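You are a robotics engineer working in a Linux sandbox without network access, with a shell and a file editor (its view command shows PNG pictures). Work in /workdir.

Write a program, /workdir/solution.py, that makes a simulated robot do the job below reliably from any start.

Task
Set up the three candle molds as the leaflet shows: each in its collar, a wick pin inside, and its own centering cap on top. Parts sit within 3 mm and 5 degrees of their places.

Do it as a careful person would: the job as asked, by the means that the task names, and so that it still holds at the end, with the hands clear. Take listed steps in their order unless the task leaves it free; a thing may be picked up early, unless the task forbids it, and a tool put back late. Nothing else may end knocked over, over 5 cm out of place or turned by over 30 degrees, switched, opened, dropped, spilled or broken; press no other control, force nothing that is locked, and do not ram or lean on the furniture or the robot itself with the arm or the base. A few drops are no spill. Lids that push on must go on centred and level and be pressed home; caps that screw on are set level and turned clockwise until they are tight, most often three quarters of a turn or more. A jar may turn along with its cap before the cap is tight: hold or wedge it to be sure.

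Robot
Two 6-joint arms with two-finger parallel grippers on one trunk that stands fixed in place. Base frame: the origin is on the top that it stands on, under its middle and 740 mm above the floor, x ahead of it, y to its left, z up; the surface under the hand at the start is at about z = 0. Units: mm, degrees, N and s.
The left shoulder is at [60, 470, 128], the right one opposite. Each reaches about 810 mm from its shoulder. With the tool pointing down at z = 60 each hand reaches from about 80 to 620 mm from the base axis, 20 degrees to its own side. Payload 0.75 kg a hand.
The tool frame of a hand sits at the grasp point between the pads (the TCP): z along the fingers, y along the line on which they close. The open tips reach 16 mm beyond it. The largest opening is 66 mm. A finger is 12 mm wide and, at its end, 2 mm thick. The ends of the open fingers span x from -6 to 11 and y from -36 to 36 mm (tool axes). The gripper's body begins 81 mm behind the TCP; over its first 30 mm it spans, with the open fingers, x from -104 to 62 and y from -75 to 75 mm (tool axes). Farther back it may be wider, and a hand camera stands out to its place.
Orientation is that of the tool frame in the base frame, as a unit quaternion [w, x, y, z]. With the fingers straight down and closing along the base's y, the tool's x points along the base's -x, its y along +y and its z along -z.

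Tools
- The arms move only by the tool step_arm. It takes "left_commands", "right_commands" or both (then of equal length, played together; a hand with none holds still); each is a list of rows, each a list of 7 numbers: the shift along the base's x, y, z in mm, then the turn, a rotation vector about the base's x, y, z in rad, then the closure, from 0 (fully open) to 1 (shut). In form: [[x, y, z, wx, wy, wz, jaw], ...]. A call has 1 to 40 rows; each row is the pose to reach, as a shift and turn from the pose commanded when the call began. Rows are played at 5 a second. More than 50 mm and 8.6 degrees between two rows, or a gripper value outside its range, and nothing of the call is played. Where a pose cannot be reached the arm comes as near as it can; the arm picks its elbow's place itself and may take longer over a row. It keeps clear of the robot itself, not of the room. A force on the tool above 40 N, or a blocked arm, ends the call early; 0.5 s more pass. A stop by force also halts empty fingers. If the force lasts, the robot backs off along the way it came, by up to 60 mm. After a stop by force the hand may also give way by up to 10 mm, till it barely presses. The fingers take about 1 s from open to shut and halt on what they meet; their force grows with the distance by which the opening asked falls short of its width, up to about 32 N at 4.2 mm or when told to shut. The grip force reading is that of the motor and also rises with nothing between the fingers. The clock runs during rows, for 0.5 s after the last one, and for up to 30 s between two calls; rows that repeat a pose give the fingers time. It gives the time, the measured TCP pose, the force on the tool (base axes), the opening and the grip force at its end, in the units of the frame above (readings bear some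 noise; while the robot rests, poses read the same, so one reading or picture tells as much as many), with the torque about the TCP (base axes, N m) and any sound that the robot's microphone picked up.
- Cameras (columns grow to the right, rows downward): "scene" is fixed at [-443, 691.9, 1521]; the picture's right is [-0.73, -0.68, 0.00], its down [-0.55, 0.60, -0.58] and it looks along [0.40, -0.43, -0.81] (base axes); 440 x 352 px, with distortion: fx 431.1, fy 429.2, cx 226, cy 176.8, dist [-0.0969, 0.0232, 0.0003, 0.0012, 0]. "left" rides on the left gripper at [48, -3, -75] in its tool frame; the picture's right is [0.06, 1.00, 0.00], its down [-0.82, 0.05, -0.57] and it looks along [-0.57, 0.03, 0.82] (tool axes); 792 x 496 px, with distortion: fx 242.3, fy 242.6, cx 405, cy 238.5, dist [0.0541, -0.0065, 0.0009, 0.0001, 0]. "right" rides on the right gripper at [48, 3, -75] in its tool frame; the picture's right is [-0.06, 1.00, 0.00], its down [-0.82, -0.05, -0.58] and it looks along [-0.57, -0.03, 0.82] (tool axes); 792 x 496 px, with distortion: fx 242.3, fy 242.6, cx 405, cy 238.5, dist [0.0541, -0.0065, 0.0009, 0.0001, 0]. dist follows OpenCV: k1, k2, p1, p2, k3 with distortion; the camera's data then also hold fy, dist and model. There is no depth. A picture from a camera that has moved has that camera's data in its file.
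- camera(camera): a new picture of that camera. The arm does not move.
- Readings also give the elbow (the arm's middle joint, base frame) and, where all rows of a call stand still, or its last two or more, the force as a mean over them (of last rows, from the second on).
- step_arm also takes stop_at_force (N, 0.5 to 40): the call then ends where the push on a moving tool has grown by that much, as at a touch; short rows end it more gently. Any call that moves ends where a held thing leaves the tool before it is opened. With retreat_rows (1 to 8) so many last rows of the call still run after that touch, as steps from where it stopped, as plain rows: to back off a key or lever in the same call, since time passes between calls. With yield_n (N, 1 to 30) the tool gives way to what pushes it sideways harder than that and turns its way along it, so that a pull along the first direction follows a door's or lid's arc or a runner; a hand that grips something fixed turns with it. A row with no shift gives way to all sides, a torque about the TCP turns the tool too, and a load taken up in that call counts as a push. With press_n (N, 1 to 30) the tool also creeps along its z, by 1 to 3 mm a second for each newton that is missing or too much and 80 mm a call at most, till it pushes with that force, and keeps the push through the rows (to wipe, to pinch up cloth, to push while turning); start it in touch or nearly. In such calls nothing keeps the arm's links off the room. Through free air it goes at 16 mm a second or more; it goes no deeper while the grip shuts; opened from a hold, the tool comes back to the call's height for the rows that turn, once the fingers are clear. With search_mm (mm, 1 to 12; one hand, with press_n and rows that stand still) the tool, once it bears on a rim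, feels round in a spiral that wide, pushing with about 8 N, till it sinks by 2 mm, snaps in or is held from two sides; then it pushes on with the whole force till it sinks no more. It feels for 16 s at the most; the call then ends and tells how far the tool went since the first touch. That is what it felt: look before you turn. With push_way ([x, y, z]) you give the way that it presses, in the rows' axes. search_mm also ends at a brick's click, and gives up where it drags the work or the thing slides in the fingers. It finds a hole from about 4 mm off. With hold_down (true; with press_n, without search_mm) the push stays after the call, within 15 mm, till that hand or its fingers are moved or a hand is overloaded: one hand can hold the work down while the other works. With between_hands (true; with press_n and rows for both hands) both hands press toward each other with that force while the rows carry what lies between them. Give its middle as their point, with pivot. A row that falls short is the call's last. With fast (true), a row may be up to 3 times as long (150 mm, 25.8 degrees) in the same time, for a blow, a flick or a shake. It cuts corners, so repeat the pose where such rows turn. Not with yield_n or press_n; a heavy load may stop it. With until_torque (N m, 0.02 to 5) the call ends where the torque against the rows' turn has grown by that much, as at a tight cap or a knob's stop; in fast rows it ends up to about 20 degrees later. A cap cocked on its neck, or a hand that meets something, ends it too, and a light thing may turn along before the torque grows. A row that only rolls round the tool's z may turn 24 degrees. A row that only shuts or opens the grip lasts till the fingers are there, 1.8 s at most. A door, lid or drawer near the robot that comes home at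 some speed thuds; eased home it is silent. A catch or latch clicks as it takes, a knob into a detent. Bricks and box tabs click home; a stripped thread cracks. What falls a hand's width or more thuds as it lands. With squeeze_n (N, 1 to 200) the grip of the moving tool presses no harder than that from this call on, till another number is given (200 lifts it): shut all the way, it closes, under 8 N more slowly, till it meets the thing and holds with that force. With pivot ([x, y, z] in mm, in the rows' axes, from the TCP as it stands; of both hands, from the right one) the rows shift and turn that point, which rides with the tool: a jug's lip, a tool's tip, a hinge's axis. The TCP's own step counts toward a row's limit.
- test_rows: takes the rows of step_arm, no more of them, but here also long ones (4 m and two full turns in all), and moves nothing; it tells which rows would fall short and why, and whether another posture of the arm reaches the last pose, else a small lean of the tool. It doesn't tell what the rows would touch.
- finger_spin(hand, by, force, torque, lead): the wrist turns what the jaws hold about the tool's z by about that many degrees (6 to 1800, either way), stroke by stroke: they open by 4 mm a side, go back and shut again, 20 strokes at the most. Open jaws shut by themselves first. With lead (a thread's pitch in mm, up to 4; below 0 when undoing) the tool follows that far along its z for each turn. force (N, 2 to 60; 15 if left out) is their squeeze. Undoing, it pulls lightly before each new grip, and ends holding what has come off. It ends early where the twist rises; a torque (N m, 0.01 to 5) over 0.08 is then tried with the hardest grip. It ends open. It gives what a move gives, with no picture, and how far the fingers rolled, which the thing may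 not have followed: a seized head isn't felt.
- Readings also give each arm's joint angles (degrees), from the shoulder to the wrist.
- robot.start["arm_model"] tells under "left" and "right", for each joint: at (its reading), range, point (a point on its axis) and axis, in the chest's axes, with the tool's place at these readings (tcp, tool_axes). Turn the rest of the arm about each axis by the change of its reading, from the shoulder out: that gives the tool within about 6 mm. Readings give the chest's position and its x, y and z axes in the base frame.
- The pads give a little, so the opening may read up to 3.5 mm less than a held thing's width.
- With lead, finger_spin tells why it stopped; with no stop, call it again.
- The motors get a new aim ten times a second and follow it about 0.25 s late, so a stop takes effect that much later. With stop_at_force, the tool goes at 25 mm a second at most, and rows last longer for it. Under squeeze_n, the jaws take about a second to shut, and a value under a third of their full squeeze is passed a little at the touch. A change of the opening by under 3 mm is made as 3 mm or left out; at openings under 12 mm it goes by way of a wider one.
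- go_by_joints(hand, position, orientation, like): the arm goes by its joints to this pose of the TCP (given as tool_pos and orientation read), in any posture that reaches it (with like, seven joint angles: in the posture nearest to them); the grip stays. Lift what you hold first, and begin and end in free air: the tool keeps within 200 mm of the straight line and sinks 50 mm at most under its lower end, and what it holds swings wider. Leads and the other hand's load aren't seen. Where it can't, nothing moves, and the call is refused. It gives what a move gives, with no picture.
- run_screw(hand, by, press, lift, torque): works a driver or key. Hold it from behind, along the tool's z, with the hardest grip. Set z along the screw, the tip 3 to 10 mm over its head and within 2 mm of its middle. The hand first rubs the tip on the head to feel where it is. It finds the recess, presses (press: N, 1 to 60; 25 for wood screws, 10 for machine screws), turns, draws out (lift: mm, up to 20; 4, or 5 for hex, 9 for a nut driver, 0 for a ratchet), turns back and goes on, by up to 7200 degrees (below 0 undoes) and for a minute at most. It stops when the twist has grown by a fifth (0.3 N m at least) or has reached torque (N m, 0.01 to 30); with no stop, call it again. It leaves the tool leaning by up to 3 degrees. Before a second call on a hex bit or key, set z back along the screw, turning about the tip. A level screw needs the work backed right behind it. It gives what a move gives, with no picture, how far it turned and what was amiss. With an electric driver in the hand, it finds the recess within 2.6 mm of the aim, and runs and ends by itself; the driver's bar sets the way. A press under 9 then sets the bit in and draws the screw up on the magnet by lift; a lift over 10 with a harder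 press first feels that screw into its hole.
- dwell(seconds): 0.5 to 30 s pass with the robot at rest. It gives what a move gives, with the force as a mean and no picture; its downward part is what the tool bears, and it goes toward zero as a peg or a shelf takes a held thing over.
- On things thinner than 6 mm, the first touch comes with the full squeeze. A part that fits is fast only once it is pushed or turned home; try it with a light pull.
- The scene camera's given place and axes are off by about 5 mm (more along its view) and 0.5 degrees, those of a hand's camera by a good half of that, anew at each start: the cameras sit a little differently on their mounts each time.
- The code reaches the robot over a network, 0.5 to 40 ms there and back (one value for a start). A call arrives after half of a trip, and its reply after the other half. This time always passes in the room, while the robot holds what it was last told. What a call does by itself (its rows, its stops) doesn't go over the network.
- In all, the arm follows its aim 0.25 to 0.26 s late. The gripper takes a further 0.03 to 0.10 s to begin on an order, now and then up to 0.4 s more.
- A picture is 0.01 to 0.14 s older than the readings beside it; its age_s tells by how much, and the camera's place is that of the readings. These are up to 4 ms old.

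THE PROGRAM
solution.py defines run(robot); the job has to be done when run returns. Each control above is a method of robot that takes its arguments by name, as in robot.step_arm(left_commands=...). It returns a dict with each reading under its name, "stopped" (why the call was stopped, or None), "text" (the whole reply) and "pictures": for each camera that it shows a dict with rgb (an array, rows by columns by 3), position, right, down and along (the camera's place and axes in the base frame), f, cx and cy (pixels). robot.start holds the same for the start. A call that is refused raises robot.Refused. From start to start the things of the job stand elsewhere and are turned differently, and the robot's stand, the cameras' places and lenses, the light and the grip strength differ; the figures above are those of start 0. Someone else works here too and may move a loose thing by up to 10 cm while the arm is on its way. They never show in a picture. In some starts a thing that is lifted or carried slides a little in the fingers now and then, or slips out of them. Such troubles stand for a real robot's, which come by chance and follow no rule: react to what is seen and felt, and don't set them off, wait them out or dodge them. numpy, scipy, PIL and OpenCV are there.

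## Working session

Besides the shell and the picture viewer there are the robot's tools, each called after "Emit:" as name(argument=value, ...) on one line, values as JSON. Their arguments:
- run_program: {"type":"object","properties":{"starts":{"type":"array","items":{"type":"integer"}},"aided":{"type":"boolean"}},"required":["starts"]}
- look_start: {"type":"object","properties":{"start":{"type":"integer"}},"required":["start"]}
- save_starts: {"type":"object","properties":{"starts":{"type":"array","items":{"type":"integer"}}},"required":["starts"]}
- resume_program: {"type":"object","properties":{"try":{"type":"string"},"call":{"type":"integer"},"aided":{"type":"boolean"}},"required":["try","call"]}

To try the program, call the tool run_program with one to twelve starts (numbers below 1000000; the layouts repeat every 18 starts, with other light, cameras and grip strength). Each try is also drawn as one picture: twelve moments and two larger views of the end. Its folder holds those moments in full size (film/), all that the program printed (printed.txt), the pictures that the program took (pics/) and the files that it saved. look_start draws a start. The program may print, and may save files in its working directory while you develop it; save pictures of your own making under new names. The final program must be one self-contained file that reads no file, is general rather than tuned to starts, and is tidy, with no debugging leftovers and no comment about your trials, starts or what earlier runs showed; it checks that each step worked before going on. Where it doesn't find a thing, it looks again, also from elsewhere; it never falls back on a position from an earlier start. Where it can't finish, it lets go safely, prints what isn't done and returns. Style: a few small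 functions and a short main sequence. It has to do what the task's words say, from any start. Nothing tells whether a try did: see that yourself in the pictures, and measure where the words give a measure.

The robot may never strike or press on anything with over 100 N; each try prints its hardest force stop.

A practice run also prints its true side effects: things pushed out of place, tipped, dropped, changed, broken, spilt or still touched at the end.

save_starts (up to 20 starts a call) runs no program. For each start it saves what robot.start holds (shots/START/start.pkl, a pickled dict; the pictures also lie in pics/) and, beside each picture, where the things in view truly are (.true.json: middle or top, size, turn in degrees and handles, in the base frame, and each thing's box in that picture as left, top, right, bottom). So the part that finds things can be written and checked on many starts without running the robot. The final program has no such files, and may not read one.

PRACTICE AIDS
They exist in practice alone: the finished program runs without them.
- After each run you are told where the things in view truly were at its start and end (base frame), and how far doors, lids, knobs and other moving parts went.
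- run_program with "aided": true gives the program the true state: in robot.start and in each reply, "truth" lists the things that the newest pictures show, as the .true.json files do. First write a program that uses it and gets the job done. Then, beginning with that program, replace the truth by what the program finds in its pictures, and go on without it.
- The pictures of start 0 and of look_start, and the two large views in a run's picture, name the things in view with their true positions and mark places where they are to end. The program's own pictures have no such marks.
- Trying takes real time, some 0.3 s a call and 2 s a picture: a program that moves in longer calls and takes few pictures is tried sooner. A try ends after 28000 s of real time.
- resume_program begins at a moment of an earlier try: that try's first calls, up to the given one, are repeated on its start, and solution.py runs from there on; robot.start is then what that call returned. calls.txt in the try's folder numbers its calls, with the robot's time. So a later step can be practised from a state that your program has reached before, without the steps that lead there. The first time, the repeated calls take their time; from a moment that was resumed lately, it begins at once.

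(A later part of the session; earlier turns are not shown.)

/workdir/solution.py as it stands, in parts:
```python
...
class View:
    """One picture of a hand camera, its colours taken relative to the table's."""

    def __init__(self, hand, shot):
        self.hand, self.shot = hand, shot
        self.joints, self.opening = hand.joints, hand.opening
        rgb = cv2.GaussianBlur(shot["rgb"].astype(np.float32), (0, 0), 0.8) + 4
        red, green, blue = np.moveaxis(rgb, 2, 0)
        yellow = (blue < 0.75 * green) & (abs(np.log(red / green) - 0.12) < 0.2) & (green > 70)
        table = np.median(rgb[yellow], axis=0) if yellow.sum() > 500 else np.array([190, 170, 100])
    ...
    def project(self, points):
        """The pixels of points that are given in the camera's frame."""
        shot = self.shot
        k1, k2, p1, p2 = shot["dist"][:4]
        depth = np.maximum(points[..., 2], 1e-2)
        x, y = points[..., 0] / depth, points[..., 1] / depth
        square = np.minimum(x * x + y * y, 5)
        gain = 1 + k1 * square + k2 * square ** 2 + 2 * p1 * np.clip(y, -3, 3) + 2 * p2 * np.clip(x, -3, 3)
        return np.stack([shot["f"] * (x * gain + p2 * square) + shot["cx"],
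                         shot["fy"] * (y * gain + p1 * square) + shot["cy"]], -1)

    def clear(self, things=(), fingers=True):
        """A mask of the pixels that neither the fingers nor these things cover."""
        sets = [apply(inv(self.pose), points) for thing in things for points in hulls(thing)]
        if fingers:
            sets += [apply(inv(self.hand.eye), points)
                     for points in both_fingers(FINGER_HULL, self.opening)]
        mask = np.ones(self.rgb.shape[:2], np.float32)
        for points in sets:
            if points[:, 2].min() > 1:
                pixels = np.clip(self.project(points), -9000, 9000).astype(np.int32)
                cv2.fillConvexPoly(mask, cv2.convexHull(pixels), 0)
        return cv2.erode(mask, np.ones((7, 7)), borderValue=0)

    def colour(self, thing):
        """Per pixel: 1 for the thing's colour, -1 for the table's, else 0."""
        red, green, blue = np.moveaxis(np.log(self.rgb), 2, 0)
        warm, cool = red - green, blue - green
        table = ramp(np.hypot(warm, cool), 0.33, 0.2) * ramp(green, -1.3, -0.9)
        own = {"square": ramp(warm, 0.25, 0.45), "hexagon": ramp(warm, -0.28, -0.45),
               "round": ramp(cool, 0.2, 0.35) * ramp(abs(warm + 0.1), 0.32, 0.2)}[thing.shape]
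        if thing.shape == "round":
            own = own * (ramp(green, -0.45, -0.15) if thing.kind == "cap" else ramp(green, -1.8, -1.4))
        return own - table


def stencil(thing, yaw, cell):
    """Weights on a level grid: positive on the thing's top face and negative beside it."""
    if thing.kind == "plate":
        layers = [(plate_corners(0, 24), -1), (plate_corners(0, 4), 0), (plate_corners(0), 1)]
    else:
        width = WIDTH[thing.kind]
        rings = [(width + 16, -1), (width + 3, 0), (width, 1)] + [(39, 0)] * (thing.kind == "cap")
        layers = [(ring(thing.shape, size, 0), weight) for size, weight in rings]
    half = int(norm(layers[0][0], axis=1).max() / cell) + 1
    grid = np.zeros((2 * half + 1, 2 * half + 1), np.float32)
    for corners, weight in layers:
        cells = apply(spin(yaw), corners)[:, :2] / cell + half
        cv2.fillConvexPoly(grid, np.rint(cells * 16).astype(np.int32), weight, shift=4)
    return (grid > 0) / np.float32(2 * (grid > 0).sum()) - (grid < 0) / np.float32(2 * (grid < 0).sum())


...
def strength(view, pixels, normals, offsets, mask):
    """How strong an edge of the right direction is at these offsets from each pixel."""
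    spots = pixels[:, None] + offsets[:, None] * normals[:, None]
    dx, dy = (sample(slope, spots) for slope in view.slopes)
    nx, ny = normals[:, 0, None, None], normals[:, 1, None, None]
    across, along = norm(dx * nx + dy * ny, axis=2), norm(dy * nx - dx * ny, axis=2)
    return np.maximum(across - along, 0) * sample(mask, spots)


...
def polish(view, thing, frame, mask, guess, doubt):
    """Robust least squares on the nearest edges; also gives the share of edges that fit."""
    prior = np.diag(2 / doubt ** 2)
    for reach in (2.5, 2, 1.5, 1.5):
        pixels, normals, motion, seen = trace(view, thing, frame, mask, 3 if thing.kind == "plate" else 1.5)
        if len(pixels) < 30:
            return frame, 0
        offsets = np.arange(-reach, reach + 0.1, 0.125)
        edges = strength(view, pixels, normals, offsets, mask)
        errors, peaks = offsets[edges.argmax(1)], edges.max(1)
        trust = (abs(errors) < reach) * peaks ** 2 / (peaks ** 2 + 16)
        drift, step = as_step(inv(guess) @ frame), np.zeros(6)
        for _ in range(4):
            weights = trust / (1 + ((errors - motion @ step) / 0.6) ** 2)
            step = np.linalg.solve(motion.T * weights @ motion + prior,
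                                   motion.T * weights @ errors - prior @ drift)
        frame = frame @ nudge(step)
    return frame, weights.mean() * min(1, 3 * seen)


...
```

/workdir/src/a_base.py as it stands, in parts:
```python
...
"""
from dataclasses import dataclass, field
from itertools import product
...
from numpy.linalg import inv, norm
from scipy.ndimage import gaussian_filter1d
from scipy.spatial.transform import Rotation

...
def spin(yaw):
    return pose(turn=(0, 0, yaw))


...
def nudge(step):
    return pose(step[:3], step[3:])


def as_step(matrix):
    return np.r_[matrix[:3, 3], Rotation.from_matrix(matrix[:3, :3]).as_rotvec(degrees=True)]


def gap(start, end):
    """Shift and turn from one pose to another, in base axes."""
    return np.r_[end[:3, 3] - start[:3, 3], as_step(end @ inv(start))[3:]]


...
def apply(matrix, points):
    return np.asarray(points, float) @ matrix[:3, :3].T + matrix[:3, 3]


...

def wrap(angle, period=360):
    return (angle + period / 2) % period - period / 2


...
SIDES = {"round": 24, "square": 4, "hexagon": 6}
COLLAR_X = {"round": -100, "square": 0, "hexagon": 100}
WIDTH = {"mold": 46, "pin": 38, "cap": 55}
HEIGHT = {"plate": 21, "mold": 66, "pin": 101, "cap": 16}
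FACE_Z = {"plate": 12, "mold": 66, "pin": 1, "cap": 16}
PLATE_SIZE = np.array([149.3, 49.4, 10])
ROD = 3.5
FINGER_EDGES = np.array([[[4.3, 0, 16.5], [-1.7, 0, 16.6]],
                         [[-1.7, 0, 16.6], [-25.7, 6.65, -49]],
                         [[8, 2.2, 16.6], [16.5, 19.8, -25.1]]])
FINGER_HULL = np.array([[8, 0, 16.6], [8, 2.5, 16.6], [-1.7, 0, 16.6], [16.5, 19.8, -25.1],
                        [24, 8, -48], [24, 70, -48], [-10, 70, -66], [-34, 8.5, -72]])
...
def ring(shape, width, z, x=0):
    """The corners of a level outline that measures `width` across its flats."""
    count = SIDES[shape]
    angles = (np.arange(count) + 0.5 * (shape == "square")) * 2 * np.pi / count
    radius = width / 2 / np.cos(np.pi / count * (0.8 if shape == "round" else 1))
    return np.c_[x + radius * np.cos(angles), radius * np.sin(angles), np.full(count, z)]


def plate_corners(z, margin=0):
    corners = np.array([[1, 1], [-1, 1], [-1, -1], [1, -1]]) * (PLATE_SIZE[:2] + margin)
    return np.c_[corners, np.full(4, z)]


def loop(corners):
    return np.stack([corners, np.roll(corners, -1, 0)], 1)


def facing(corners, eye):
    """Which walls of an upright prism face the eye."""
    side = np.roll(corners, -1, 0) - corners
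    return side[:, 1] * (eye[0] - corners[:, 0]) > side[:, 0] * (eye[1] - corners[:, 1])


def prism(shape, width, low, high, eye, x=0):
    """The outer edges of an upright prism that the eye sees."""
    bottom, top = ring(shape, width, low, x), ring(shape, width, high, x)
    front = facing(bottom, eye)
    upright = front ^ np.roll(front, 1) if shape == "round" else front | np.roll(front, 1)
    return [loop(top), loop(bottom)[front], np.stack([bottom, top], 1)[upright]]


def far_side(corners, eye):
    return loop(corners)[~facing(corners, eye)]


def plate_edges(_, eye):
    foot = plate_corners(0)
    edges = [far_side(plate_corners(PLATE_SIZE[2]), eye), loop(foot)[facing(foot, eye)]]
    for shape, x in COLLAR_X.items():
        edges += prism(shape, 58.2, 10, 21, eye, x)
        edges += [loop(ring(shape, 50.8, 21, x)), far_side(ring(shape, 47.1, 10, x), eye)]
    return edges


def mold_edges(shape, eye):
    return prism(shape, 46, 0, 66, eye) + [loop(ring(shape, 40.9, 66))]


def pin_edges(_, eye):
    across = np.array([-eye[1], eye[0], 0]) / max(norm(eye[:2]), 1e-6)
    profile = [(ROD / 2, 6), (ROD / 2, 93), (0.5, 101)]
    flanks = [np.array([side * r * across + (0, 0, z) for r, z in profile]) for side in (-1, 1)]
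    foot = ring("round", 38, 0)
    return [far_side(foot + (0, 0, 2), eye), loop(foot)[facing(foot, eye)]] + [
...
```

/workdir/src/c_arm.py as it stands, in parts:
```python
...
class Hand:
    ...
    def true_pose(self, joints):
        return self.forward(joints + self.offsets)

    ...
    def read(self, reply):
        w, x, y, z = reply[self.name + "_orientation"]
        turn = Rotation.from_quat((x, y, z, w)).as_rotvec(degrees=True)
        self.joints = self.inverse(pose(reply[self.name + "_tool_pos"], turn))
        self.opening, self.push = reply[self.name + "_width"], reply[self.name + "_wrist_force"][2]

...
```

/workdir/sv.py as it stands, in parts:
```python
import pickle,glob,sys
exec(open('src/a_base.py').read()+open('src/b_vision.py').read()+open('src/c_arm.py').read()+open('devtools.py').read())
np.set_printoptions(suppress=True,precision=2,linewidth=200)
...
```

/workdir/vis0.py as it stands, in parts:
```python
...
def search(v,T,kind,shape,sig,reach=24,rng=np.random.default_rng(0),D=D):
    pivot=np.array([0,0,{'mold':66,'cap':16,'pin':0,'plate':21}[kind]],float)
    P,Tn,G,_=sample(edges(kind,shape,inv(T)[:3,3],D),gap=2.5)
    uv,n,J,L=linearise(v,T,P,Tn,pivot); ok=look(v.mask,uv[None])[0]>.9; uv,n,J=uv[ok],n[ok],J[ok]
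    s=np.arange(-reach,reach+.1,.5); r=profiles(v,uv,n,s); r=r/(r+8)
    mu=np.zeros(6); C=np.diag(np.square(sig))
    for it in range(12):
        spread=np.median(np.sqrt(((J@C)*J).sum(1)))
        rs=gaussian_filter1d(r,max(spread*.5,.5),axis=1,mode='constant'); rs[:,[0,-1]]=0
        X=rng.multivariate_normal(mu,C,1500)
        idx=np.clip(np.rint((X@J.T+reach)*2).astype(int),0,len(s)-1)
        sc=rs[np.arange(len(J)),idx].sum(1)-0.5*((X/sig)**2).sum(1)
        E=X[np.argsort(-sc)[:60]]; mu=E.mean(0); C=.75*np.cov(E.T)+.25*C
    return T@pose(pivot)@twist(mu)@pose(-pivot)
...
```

View /workdir/tmp/a.png

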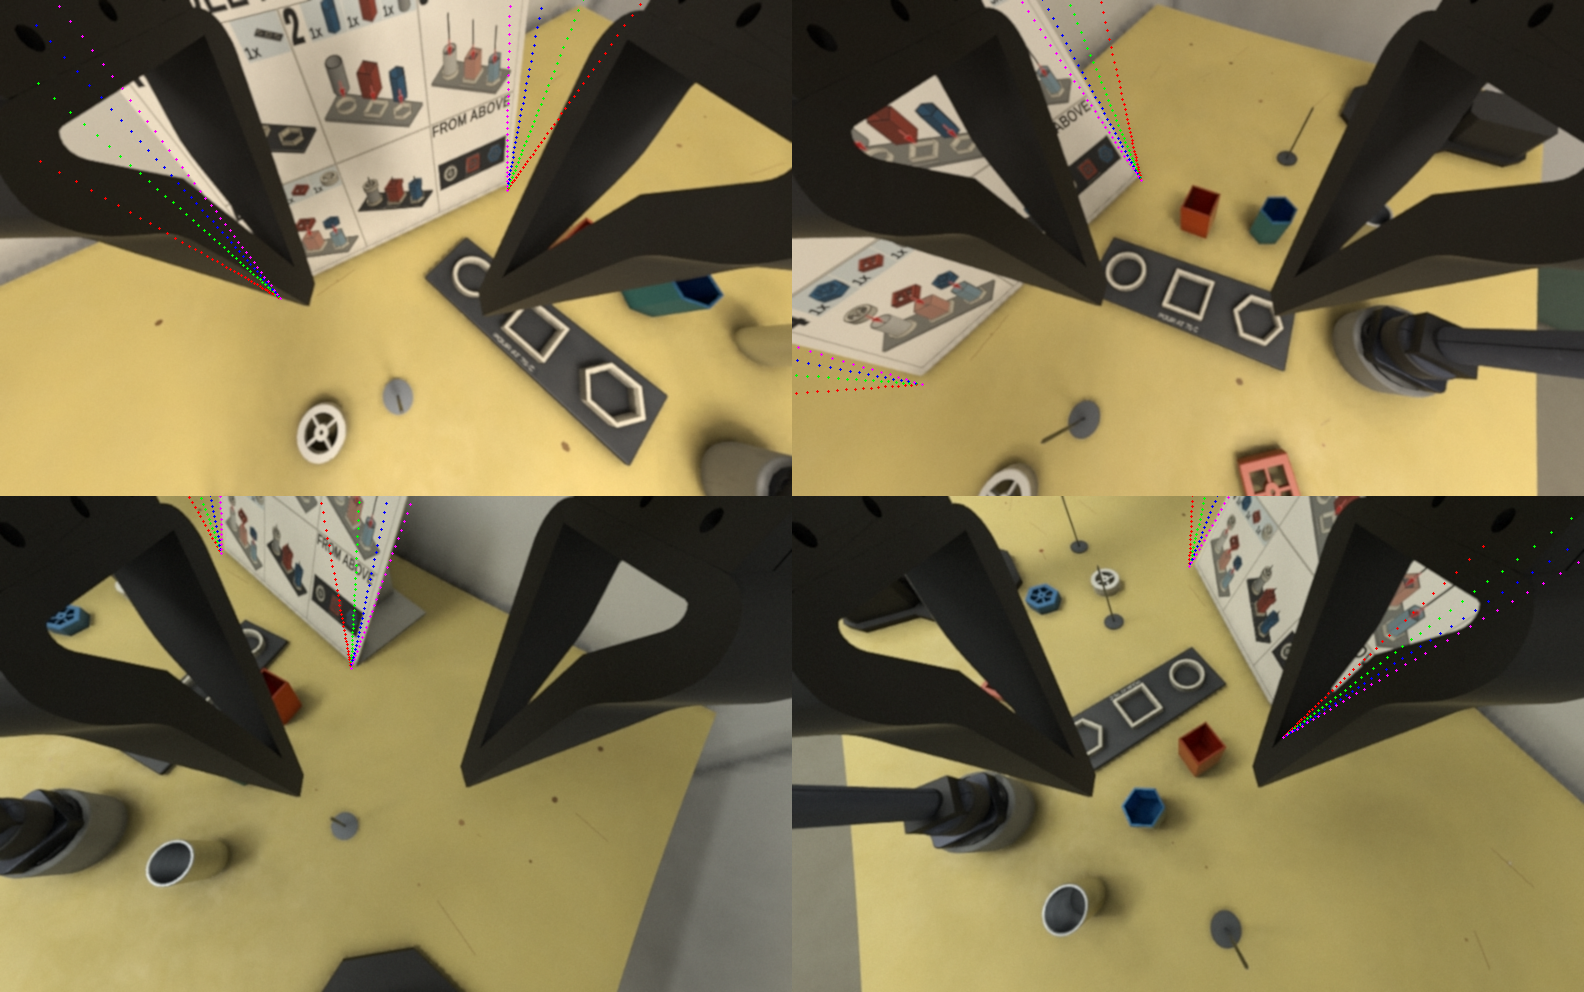

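```bash
cd /workdir && cp -r src old/src_v2
python3 - <<'EOF'
s=open('src/a_base.py').read()
i=s.index('def loop(corners)')
s=s[:i]+'''def loop(corners):
    return np.stack([corners, np.roll(corners, -1, 0)], 1)


def facing(corners, eye):
    """Which walls of an upright prism face the eye."""
    side = np.roll(corners, -1, 0) - corners
    return side[:, 1] * (eye[0] - corners[:, 0]) > side[:, 0] * (eye[1] - corners[:, 1])


def prism(shape, width, low, high, eye, x=0):
    """The outer edges of an upright prism that the eye sees."""
    bottom, top = ring(shape, width, low, x), ring(shape, width, high, x)
    front = facing(bottom, eye)
    upright = front ^ np.roll(front, 1) if shape == "round" else front | np.roll(front, 1)
    return [loop(top)[front | (eye[2] > high)], loop(bottom)[front | (eye[2] < low)],
            np.stack([bottom, top], 1)[upright]]


def far_side(corners, eye):
    return loop(corners)[~facing(corners, eye)]


def plate_edges(_, eye):
    foot = plate_corners(0)
    edges = [far_side(plate_corners(PLATE_SIZE[2]), eye), loop(foot)[facing(foot, eye)]]
    for shape, x in COLLAR_X.items():
        edges += prism(shape, 58.2, 10, 21, eye, x)
        edges += [loop(ring(shape, 50.8, 21, x)), far_side(ring(shape, 47.1, 10, x), eye)]
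    return edges


def mold_edges(mold, eye):
    mouth = [loop(ring(mold.shape, 40.9, 66))] if eye[2] > 66 else []
    return prism(mold.shape, 46, 11 if mold.seat else 0, 66, eye) + mouth


def pin_edges(_, eye):
    across = np.array([-eye[1], eye[0], 0]) / max(norm(eye[:2]), 1e-6)
    profile = [(ROD / 2, 6), (ROD / 2, 93), (0.5, 101)]
    flanks = [np.array([side * r * across + (0, 0, z) for r, z in profile]) for side in (-1, 1)]
    near, far = (ring("round", 38, z) for z in ((0, 2) if eye[2] > 1 else (2, 0)))
    return [far_side(far, eye), loop(near)[facing(near, eye)]] + [loop(flank)[:2] for flank in flanks]


def cap_edges(cap, eye):
    shape, spoke = cap.shape, np.array([[[9, y, 16], [18, y, 16]] for y in (-1.5, 1.5)])
    angles = range(30, 360, 60) if shape == "hexagon" else range(0, 360, 90)
    return prism(shape, 54.8, 0, 16, eye) + [apply(spin(angle), spoke) for angle in angles] + [
        loop(ring(shape, 39, 16)), far_side(ring(shape, 39, 10), eye),
        loop(ring("round", 15, 16)), loop(ring("round", 4.7, 16)[::3])]


def both_fingers(points, opening):
    return [(points + (0, opening / 2, 0)) * (1, side, 1) for side in (-1, 1)]


EDGES = {"plate": plate_edges, "mold": mold_edges, "pin": pin_edges, "cap": cap_edges,
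         "fingers": lambda fingers, eye: both_fingers(FINGER_EDGES, fingers.shape)}


def edge_points(thing, eye, spacing):
    """Points along the edges of a thing that the eye sees, and the edges' directions."""
    edges = np.concatenate(EDGES[thing.kind](thing, eye))
    spans = edges[:, 1] - edges[:, 0]
    lengths = norm(spans, axis=1)
    counts = np.maximum(np.rint(lengths / (spacing * np.where(lengths > 95, 2, 1))), 1).astype(int)
    owner = np.repeat(np.arange(len(edges)), counts)
    shares = (np.arange(len(owner)) - (np.cumsum(counts) - counts)[owner] + 0.5) / counts[owner]
    return edges[owner, 0] + shares[:, None] * spans[owner], (spans / lengths[:, None])[owner]


def hulls(thing, place=None):
    """Convex point sets, in the base frame, that enclose what shows of a thing."""
    if thing.kind == "plate":
        sets = [np.r_[plate_corners(0), plate_corners(21)]]
    elif thing.kind == "pin":
        sets = [np.r_[ring("round", width, 0), ring("round", width, z)]
                for width, z in ((38, 2), (ROD, 101))[bool(thing.seat):]]
    else:
        sets = [np.concatenate([ring(thing.shape, WIDTH[thing.kind], z) for z in (0, HEIGHT[thing.kind])])]
    return [apply(thing.pose if place is None else place, points) for points in sets]


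def top(thing):
    return np.concatenate(hulls(thing))[:, 2].max()

'''
s=s.replace('from scipy.ndimage import gaussian_filter1d\n','from scipy.ndimage import binary_opening, gaussian_filter1d, maximum_filter1d\nfrom scipy.optimize import least_squares\n').replace('import dataclass, field','import dataclass')
open('src/a_base.py','w').write(s)
EOF
cat > src/b_vision.py <<'EOF'

# ---------------------------------------------------------------- seeing

def sample(image, pixels):
    pixels = np.clip(pixels, -1e4, 1e4).astype(np.float32)
    return cv2.remap(image, pixels[..., 0], pixels[..., 1], cv2.INTER_LINEAR)


def ramp(value, low, high):
    return np.clip((value - low) / (high - low), 0, 1)


class View:
    """One picture of a hand camera, its colours taken relative to the table's."""

    def __init__(self, hand, shot):
        self.hand, self.shot = hand, shot
        self.joints, self.opening = hand.joints, hand.opening
        rgb = cv2.GaussianBlur(shot["rgb"].astype(np.float32), (0, 0), 0.8) + 4
        red, green, blue = np.moveaxis(rgb, 2, 0)
        yellow = (blue < 0.75 * green) & (abs(np.log(red / green) - 0.12) < 0.2) & (green > 70)
        table = np.median(rgb[yellow], axis=0) if yellow.sum() > 500 else np.array([190, 170, 100])
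        self.tints = np.log(rgb / table).astype(np.float16)
        rgb *= 170 / table[1]
        self.slopes = [cv2.Sobel(rgb, -1, *axis).astype(np.int16) for axis in ((1, 0), (0, 1))]

    @property
    def pose(self):
        return self.hand.true_pose(self.joints) @ self.hand.eye

    def project(self, points):
        """The pixels of points that are given in the camera's frame."""
        shot = self.shot
        k1, k2, p1, p2 = shot["dist"][:4]
        depth = np.maximum(points[..., 2], 1e-2)
        x, y = points[..., 0] / depth, points[..., 1] / depth
        square = np.minimum(x * x + y * y, 5)
        gain = 1 + k1 * square + k2 * square ** 2 + 2 * p1 * np.clip(y, -3, 3) + 2 * p2 * np.clip(x, -3, 3)
        return np.stack([shot["f"] * (x * gain + p2 * square) + shot["cx"],
                         shot["fy"] * (y * gain + p1 * square) + shot["cy"]], -1)

    def at(self, image, points):
        """An image's values at a grid of points that are given in the base frame."""
        return sample(image, self.project(apply(inv(self.pose), points)))

    def clear(self, things=(), fingers=True):
        """A mask of the pixels that neither the fingers nor these things cover."""
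        sets = [apply(inv(self.pose), points) for thing in things for points in hulls(thing)]
        if fingers:
            sets += [apply(inv(self.hand.eye), points) for points in both_fingers(FINGER_HULL, self.opening)]
        mask = np.ones(self.tints.shape[:2], np.float32)
        for points in sets:
            if points[:, 2].min() > 1:
                pixels = np.clip(self.project(points), -9000, 9000).astype(np.int32)
                cv2.fillConvexPoly(mask, cv2.convexHull(pixels), 0)
        return cv2.erode(mask, np.ones((7, 7)), borderValue=0)

    def colour(self, thing=None):
        """Per pixel: 1 for the thing's colour, -1 for the table's, else 0."""
        red, green, blue = np.moveaxis(self.tints.astype(np.float32), 2, 0)
        warm, cool = red - green, blue - green
        table = ramp(np.hypot(warm, cool), 0.33, 0.2) * ramp(green, -1.3, -0.9)
        if thing is None:
            return -table
        if thing.shape != "round":
            return (ramp(warm, 0.25, 0.45) if thing.shape == "square" else ramp(warm, -0.28, -0.45)) - table
        light = ramp(green, -0.45, -0.15) if thing.kind == "cap" else ramp(green, -1.8, -1.4)
        return ramp(cool, 0.2, 0.35) * ramp(abs(warm + 0.1), 0.32, 0.2) * light - table


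def stencil(thing, yaw, cell):
    """Weights on a level grid: positive on the thing's top face and negative beside it."""
    if thing.kind == "plate":
        layers = [(plate_corners(0, 24), -1), (plate_corners(0, 4), 0), (plate_corners(0), 1)]
    else:
        width = WIDTH[thing.kind]
        rings = [(width + 16, -1), (width + 3, 0), (width, 1)] + [(39, 0)] * (thing.kind == "cap")
        layers = [(ring(thing.shape, size, 0), weight) for size, weight in rings]
    half = int(norm(layers[0][0], axis=1).max() / cell) + 1
    grid = np.zeros((2 * half + 1, 2 * half + 1))
    for corners, weight in layers:
        cells = apply(spin(yaw), corners)[:, :2] / cell + half
        cv2.fillConvexPoly(grid, np.rint(cells * 16).astype(np.int32), weight, shift=4)
    return 0.6 * (grid > 0) / (grid > 0).sum() - 0.4 * (grid < 0) / (grid < 0).sum()


def candidates(views, thing, middle, span, count):
    """The places on the table, near `middle`, whose colours look most like the standing thing."""
    cell, period = (4, 180) if thing.kind == "plate" else (2, PERIOD[thing.shape])
    xs, ys = (np.arange(centre - half, centre + half, cell) for centre, half in zip(middle, span))
    plane = np.stack(np.broadcast_arrays(xs, ys[:, None], FACE_Z[thing.kind]), -1)
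    weights = [view.at(view.clear(), plane) / norm(plane - view.pose[:3, 3], axis=2) ** 4 for view in views]
    colours = sum(weight * view.at(view.colour(thing), plane) for view, weight in zip(views, weights))
    colours = (colours / (sum(weights) + 1e-13)).astype(np.float32)
    yaws = np.arange(0, period, 5 if thing.kind == "plate" else 7.5)
    scores = np.array([cv2.filter2D(colours, -1, stencil(thing, yaw, cell), borderType=cv2.BORDER_CONSTANT)
                       for yaw in yaws])
    best, found = scores.max(0), []
    while len(found) < count and best.max() > 0.42:
        row, column = np.unravel_index(best.argmax(), best.shape)
        place = pose((xs[column], ys[row], 0), (0, 0, yaws[scores[:, row, column].argmax()]))
        found.append((float(best[row, column]), place))
        cv2.circle(best, (int(column), int(row)), 18, 0, -1)
    return found


class Outline:
    """A thing's edges in one picture. A `frame` is level at the guess, in the middle of the
    thing's top face, and is given in the camera's frame."""

    def __init__(self, view, thing, guess, mask):
        self.view, self.thing, self.mask = view, thing, mask
        face = pose(apply(guess, (0, 0, FACE_Z.get(thing.kind, 0))))
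        self.guess, self.local = inv(view.pose) @ face, inv(face) @ guess
        self.spacing = 3 if thing.kind == "plate" else 1.5

    def trace(self, frame, spacing):
        """The unhidden edge pixels, their normals, their motion along these per step, and their share."""
        points, directions = edge_points(self.thing, inv(frame @ self.local)[:3, 3], spacing)
        points, ahead = apply(self.local, [points, points + 0.1 * directions])
        pixels = self.view.project(apply(frame, points))
        along = self.view.project(apply(frame, ahead)) - pixels
        normals = along[:, ::-1] * (-1, 1) / (norm(along, axis=1, keepdims=True) + 1e-9)
        moved = self.view.project(np.array([apply(frame @ nudge(step), points) for step in np.eye(6) / 100]))
        motion = 100 * ((moved - pixels) * normals).sum(2).T
        seen = (sample(self.mask, pixels[None])[0] > 0.9) & (norm(along, axis=1) > 0.015)
        return pixels[seen], normals[seen], motion[seen], seen.mean()

    def strength(self, pixels, normals, offsets):
        """How strong an edge of the right direction is at these offsets from each pixel."""
        spots = pixels[:, None] + offsets[:, None] * normals[:, None]
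        dx, dy = (sample(slope, spots) / 8 for slope in self.view.slopes)
        nx, ny = normals[:, 0, None, None], normals[:, 1, None, None]
        across, along = norm(dx * nx + dy * ny, axis=2), norm(dy * nx - dx * ny, axis=2)
        return np.maximum(across - along, 0) * sample(self.mask, spots)

    def search(self, frame, doubt, rng):
        """A cross-entropy search, within the doubt, for the frame that lies on the most edges."""
        pixels, normals, motion, _ = self.trace(frame, 1.5 * self.spacing)
        if len(pixels) < 20:
            return frame
        reach = int(np.clip(3 * np.percentile(norm(motion * doubt, axis=1), 90), 6, 60))
        edges = self.strength(pixels, normals, np.arange(-reach, reach + 0.1, 0.5))
        edges = edges / (edges + 8)
        mean, spread = np.zeros(6), np.diag(doubt ** 2)
        for _ in range(11):
            blur = np.median(np.sqrt((motion @ spread * motion).sum(1)))
            soft = gaussian_filter1d(edges, max(blur / 2, 0.5), axis=1, mode="constant")
            soft[:, [0, -1]] = 0
            steps = rng.multivariate_normal(mean, spread, 800)
            columns = np.clip(2 * (steps @ motion.T + reach) + 0.5, 0, 4 * reach).astype(int)
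            scores = soft[np.arange(len(soft)), columns].sum(1) - ((steps / doubt) ** 2).sum(1)
            elite = steps[np.argsort(-scores)[:40]]
            mean, spread = elite.mean(0), 0.7 * np.cov(elite.T) + 0.3 * spread
        return frame @ nudge(mean)

    def polish(self, frame, doubt):
        """Robust least squares on the nearest edges; also gives the share of edges that fit."""
        prior = np.diag(2 / doubt ** 2)
        for reach in (2.5, 2, 1.5, 1.5):
            pixels, normals, motion, seen = self.trace(frame, self.spacing)
            if len(pixels) < 30:
                return frame, 0
            offsets = np.arange(-reach, reach + 0.1, 0.125)
            edges = self.strength(pixels, normals, offsets)
            peaks = edges.max(1)
            errors = (edges == peaks[:, None]) @ offsets / (edges == peaks[:, None]).sum(1)
            trust = (abs(errors) < reach) * peaks ** 2 / (peaks ** 2 + 16)
            drift, step = as_step(inv(self.guess) @ frame), np.zeros(6)
            for _ in range(4):
                weights = trust / (1 + ((errors - motion @ step) / 0.6) ** 2)
                step = np.linalg.solve(motion.T * weights @ motion + prior,
                                       motion.T * weights @ errors - prior @ drift)
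            frame = frame @ nudge(step)
        return frame, weights.mean() * min(1, 3 * seen)


def fit(view, thing, guess, doubt, mask, tries=2):
    """The quality of the best fit of a thing's edges near a guess, and its pose in the base frame.

    `doubt` tells how far the guess may be off: sideways, in height, in lean and in yaw.
    """
    doubt, rng = np.array(doubt, float)[[0, 0, 1, 2, 2, 3]], np.random.default_rng(0)
    outline, results = Outline(view, thing, guess, mask), []
    for _ in range(tries):
        frame = outline.search(outline.guess, doubt, rng)
        frame = outline.search(frame, np.minimum(doubt, (1, 1, 2, 1, 1, 1.5)), rng)
        frame, quality = outline.polish(frame, doubt)
        results.append((quality, view.pose @ frame @ outline.local))
    return max(results, key=first)


def identify(views, thing, middle, span, known):
    """The pose in which the pictures show a thing, apart from the known ones; None if they don't."""
    masks, options = [view.clear() for view in views], [(0.2, None)]
    for score, guess in candidates(views, thing, middle, span, 6):
        if any(norm(gap(other.pose, guess)[:2]) < 25 for other in known if other.kind != "plate"):
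            continue
        corners = np.concatenate(hulls(thing, guess))[None]
        worth = [view.at(mask, corners).mean() ** 2 / norm(gap(view.pose, guess)[:3])
                 for view, mask in zip(views, masks)]
        doubt = (2.5, 1, 0.5, 25 if str(thing) == "round cap" else 4)
        fits = [fit(views[index], thing, guess, doubt, masks[index]) for index in np.argsort(worth)[-3:]]
        quality, place = max(fits, key=first)
        options.append((score * quality, place))
    return max(options, key=first)[1]


def scenery(views):
    """Points on the leaflet, which leans back, and on whatever else is large and not table."""
    cell = 12
    plane = np.moveaxis(np.mgrid[-396:700:cell, -840:841:cell, 0:1], 0, -1)[:, :, 0].astype(float)
    table = np.max([view.at(-view.colour() * view.clear(), plane) for view in views], 0) > 0.6
    blocked, ahead = binary_opening(~table, np.ones((10, 10))), plane[..., 0] > 0
    depth = np.where(ahead, np.cumsum(blocked & ahead, 0), np.cumsum((blocked & ~ahead)[::-1], 0)[::-1])
    plane[..., 2] = np.minimum(1.5 * cell * maximum_filter1d(depth, 9, axis=1), 280)
    return plane[blocked]

EOF
python3 - <<'EOF'
s=open('/workdir/src/a_base.py').read()
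s=s.replace('''def wrap(angle''','''def first(option):
    return option[0]


def wrap(angle''').replace('COLLAR_X =','PERIOD = {"round": 7.5, "square": 90, "hexagon": 60}\nCOLLAR_X =',1)
open('/workdir/src/a_base.py','w').write(s)
EOF
```

```text
(no output)
```

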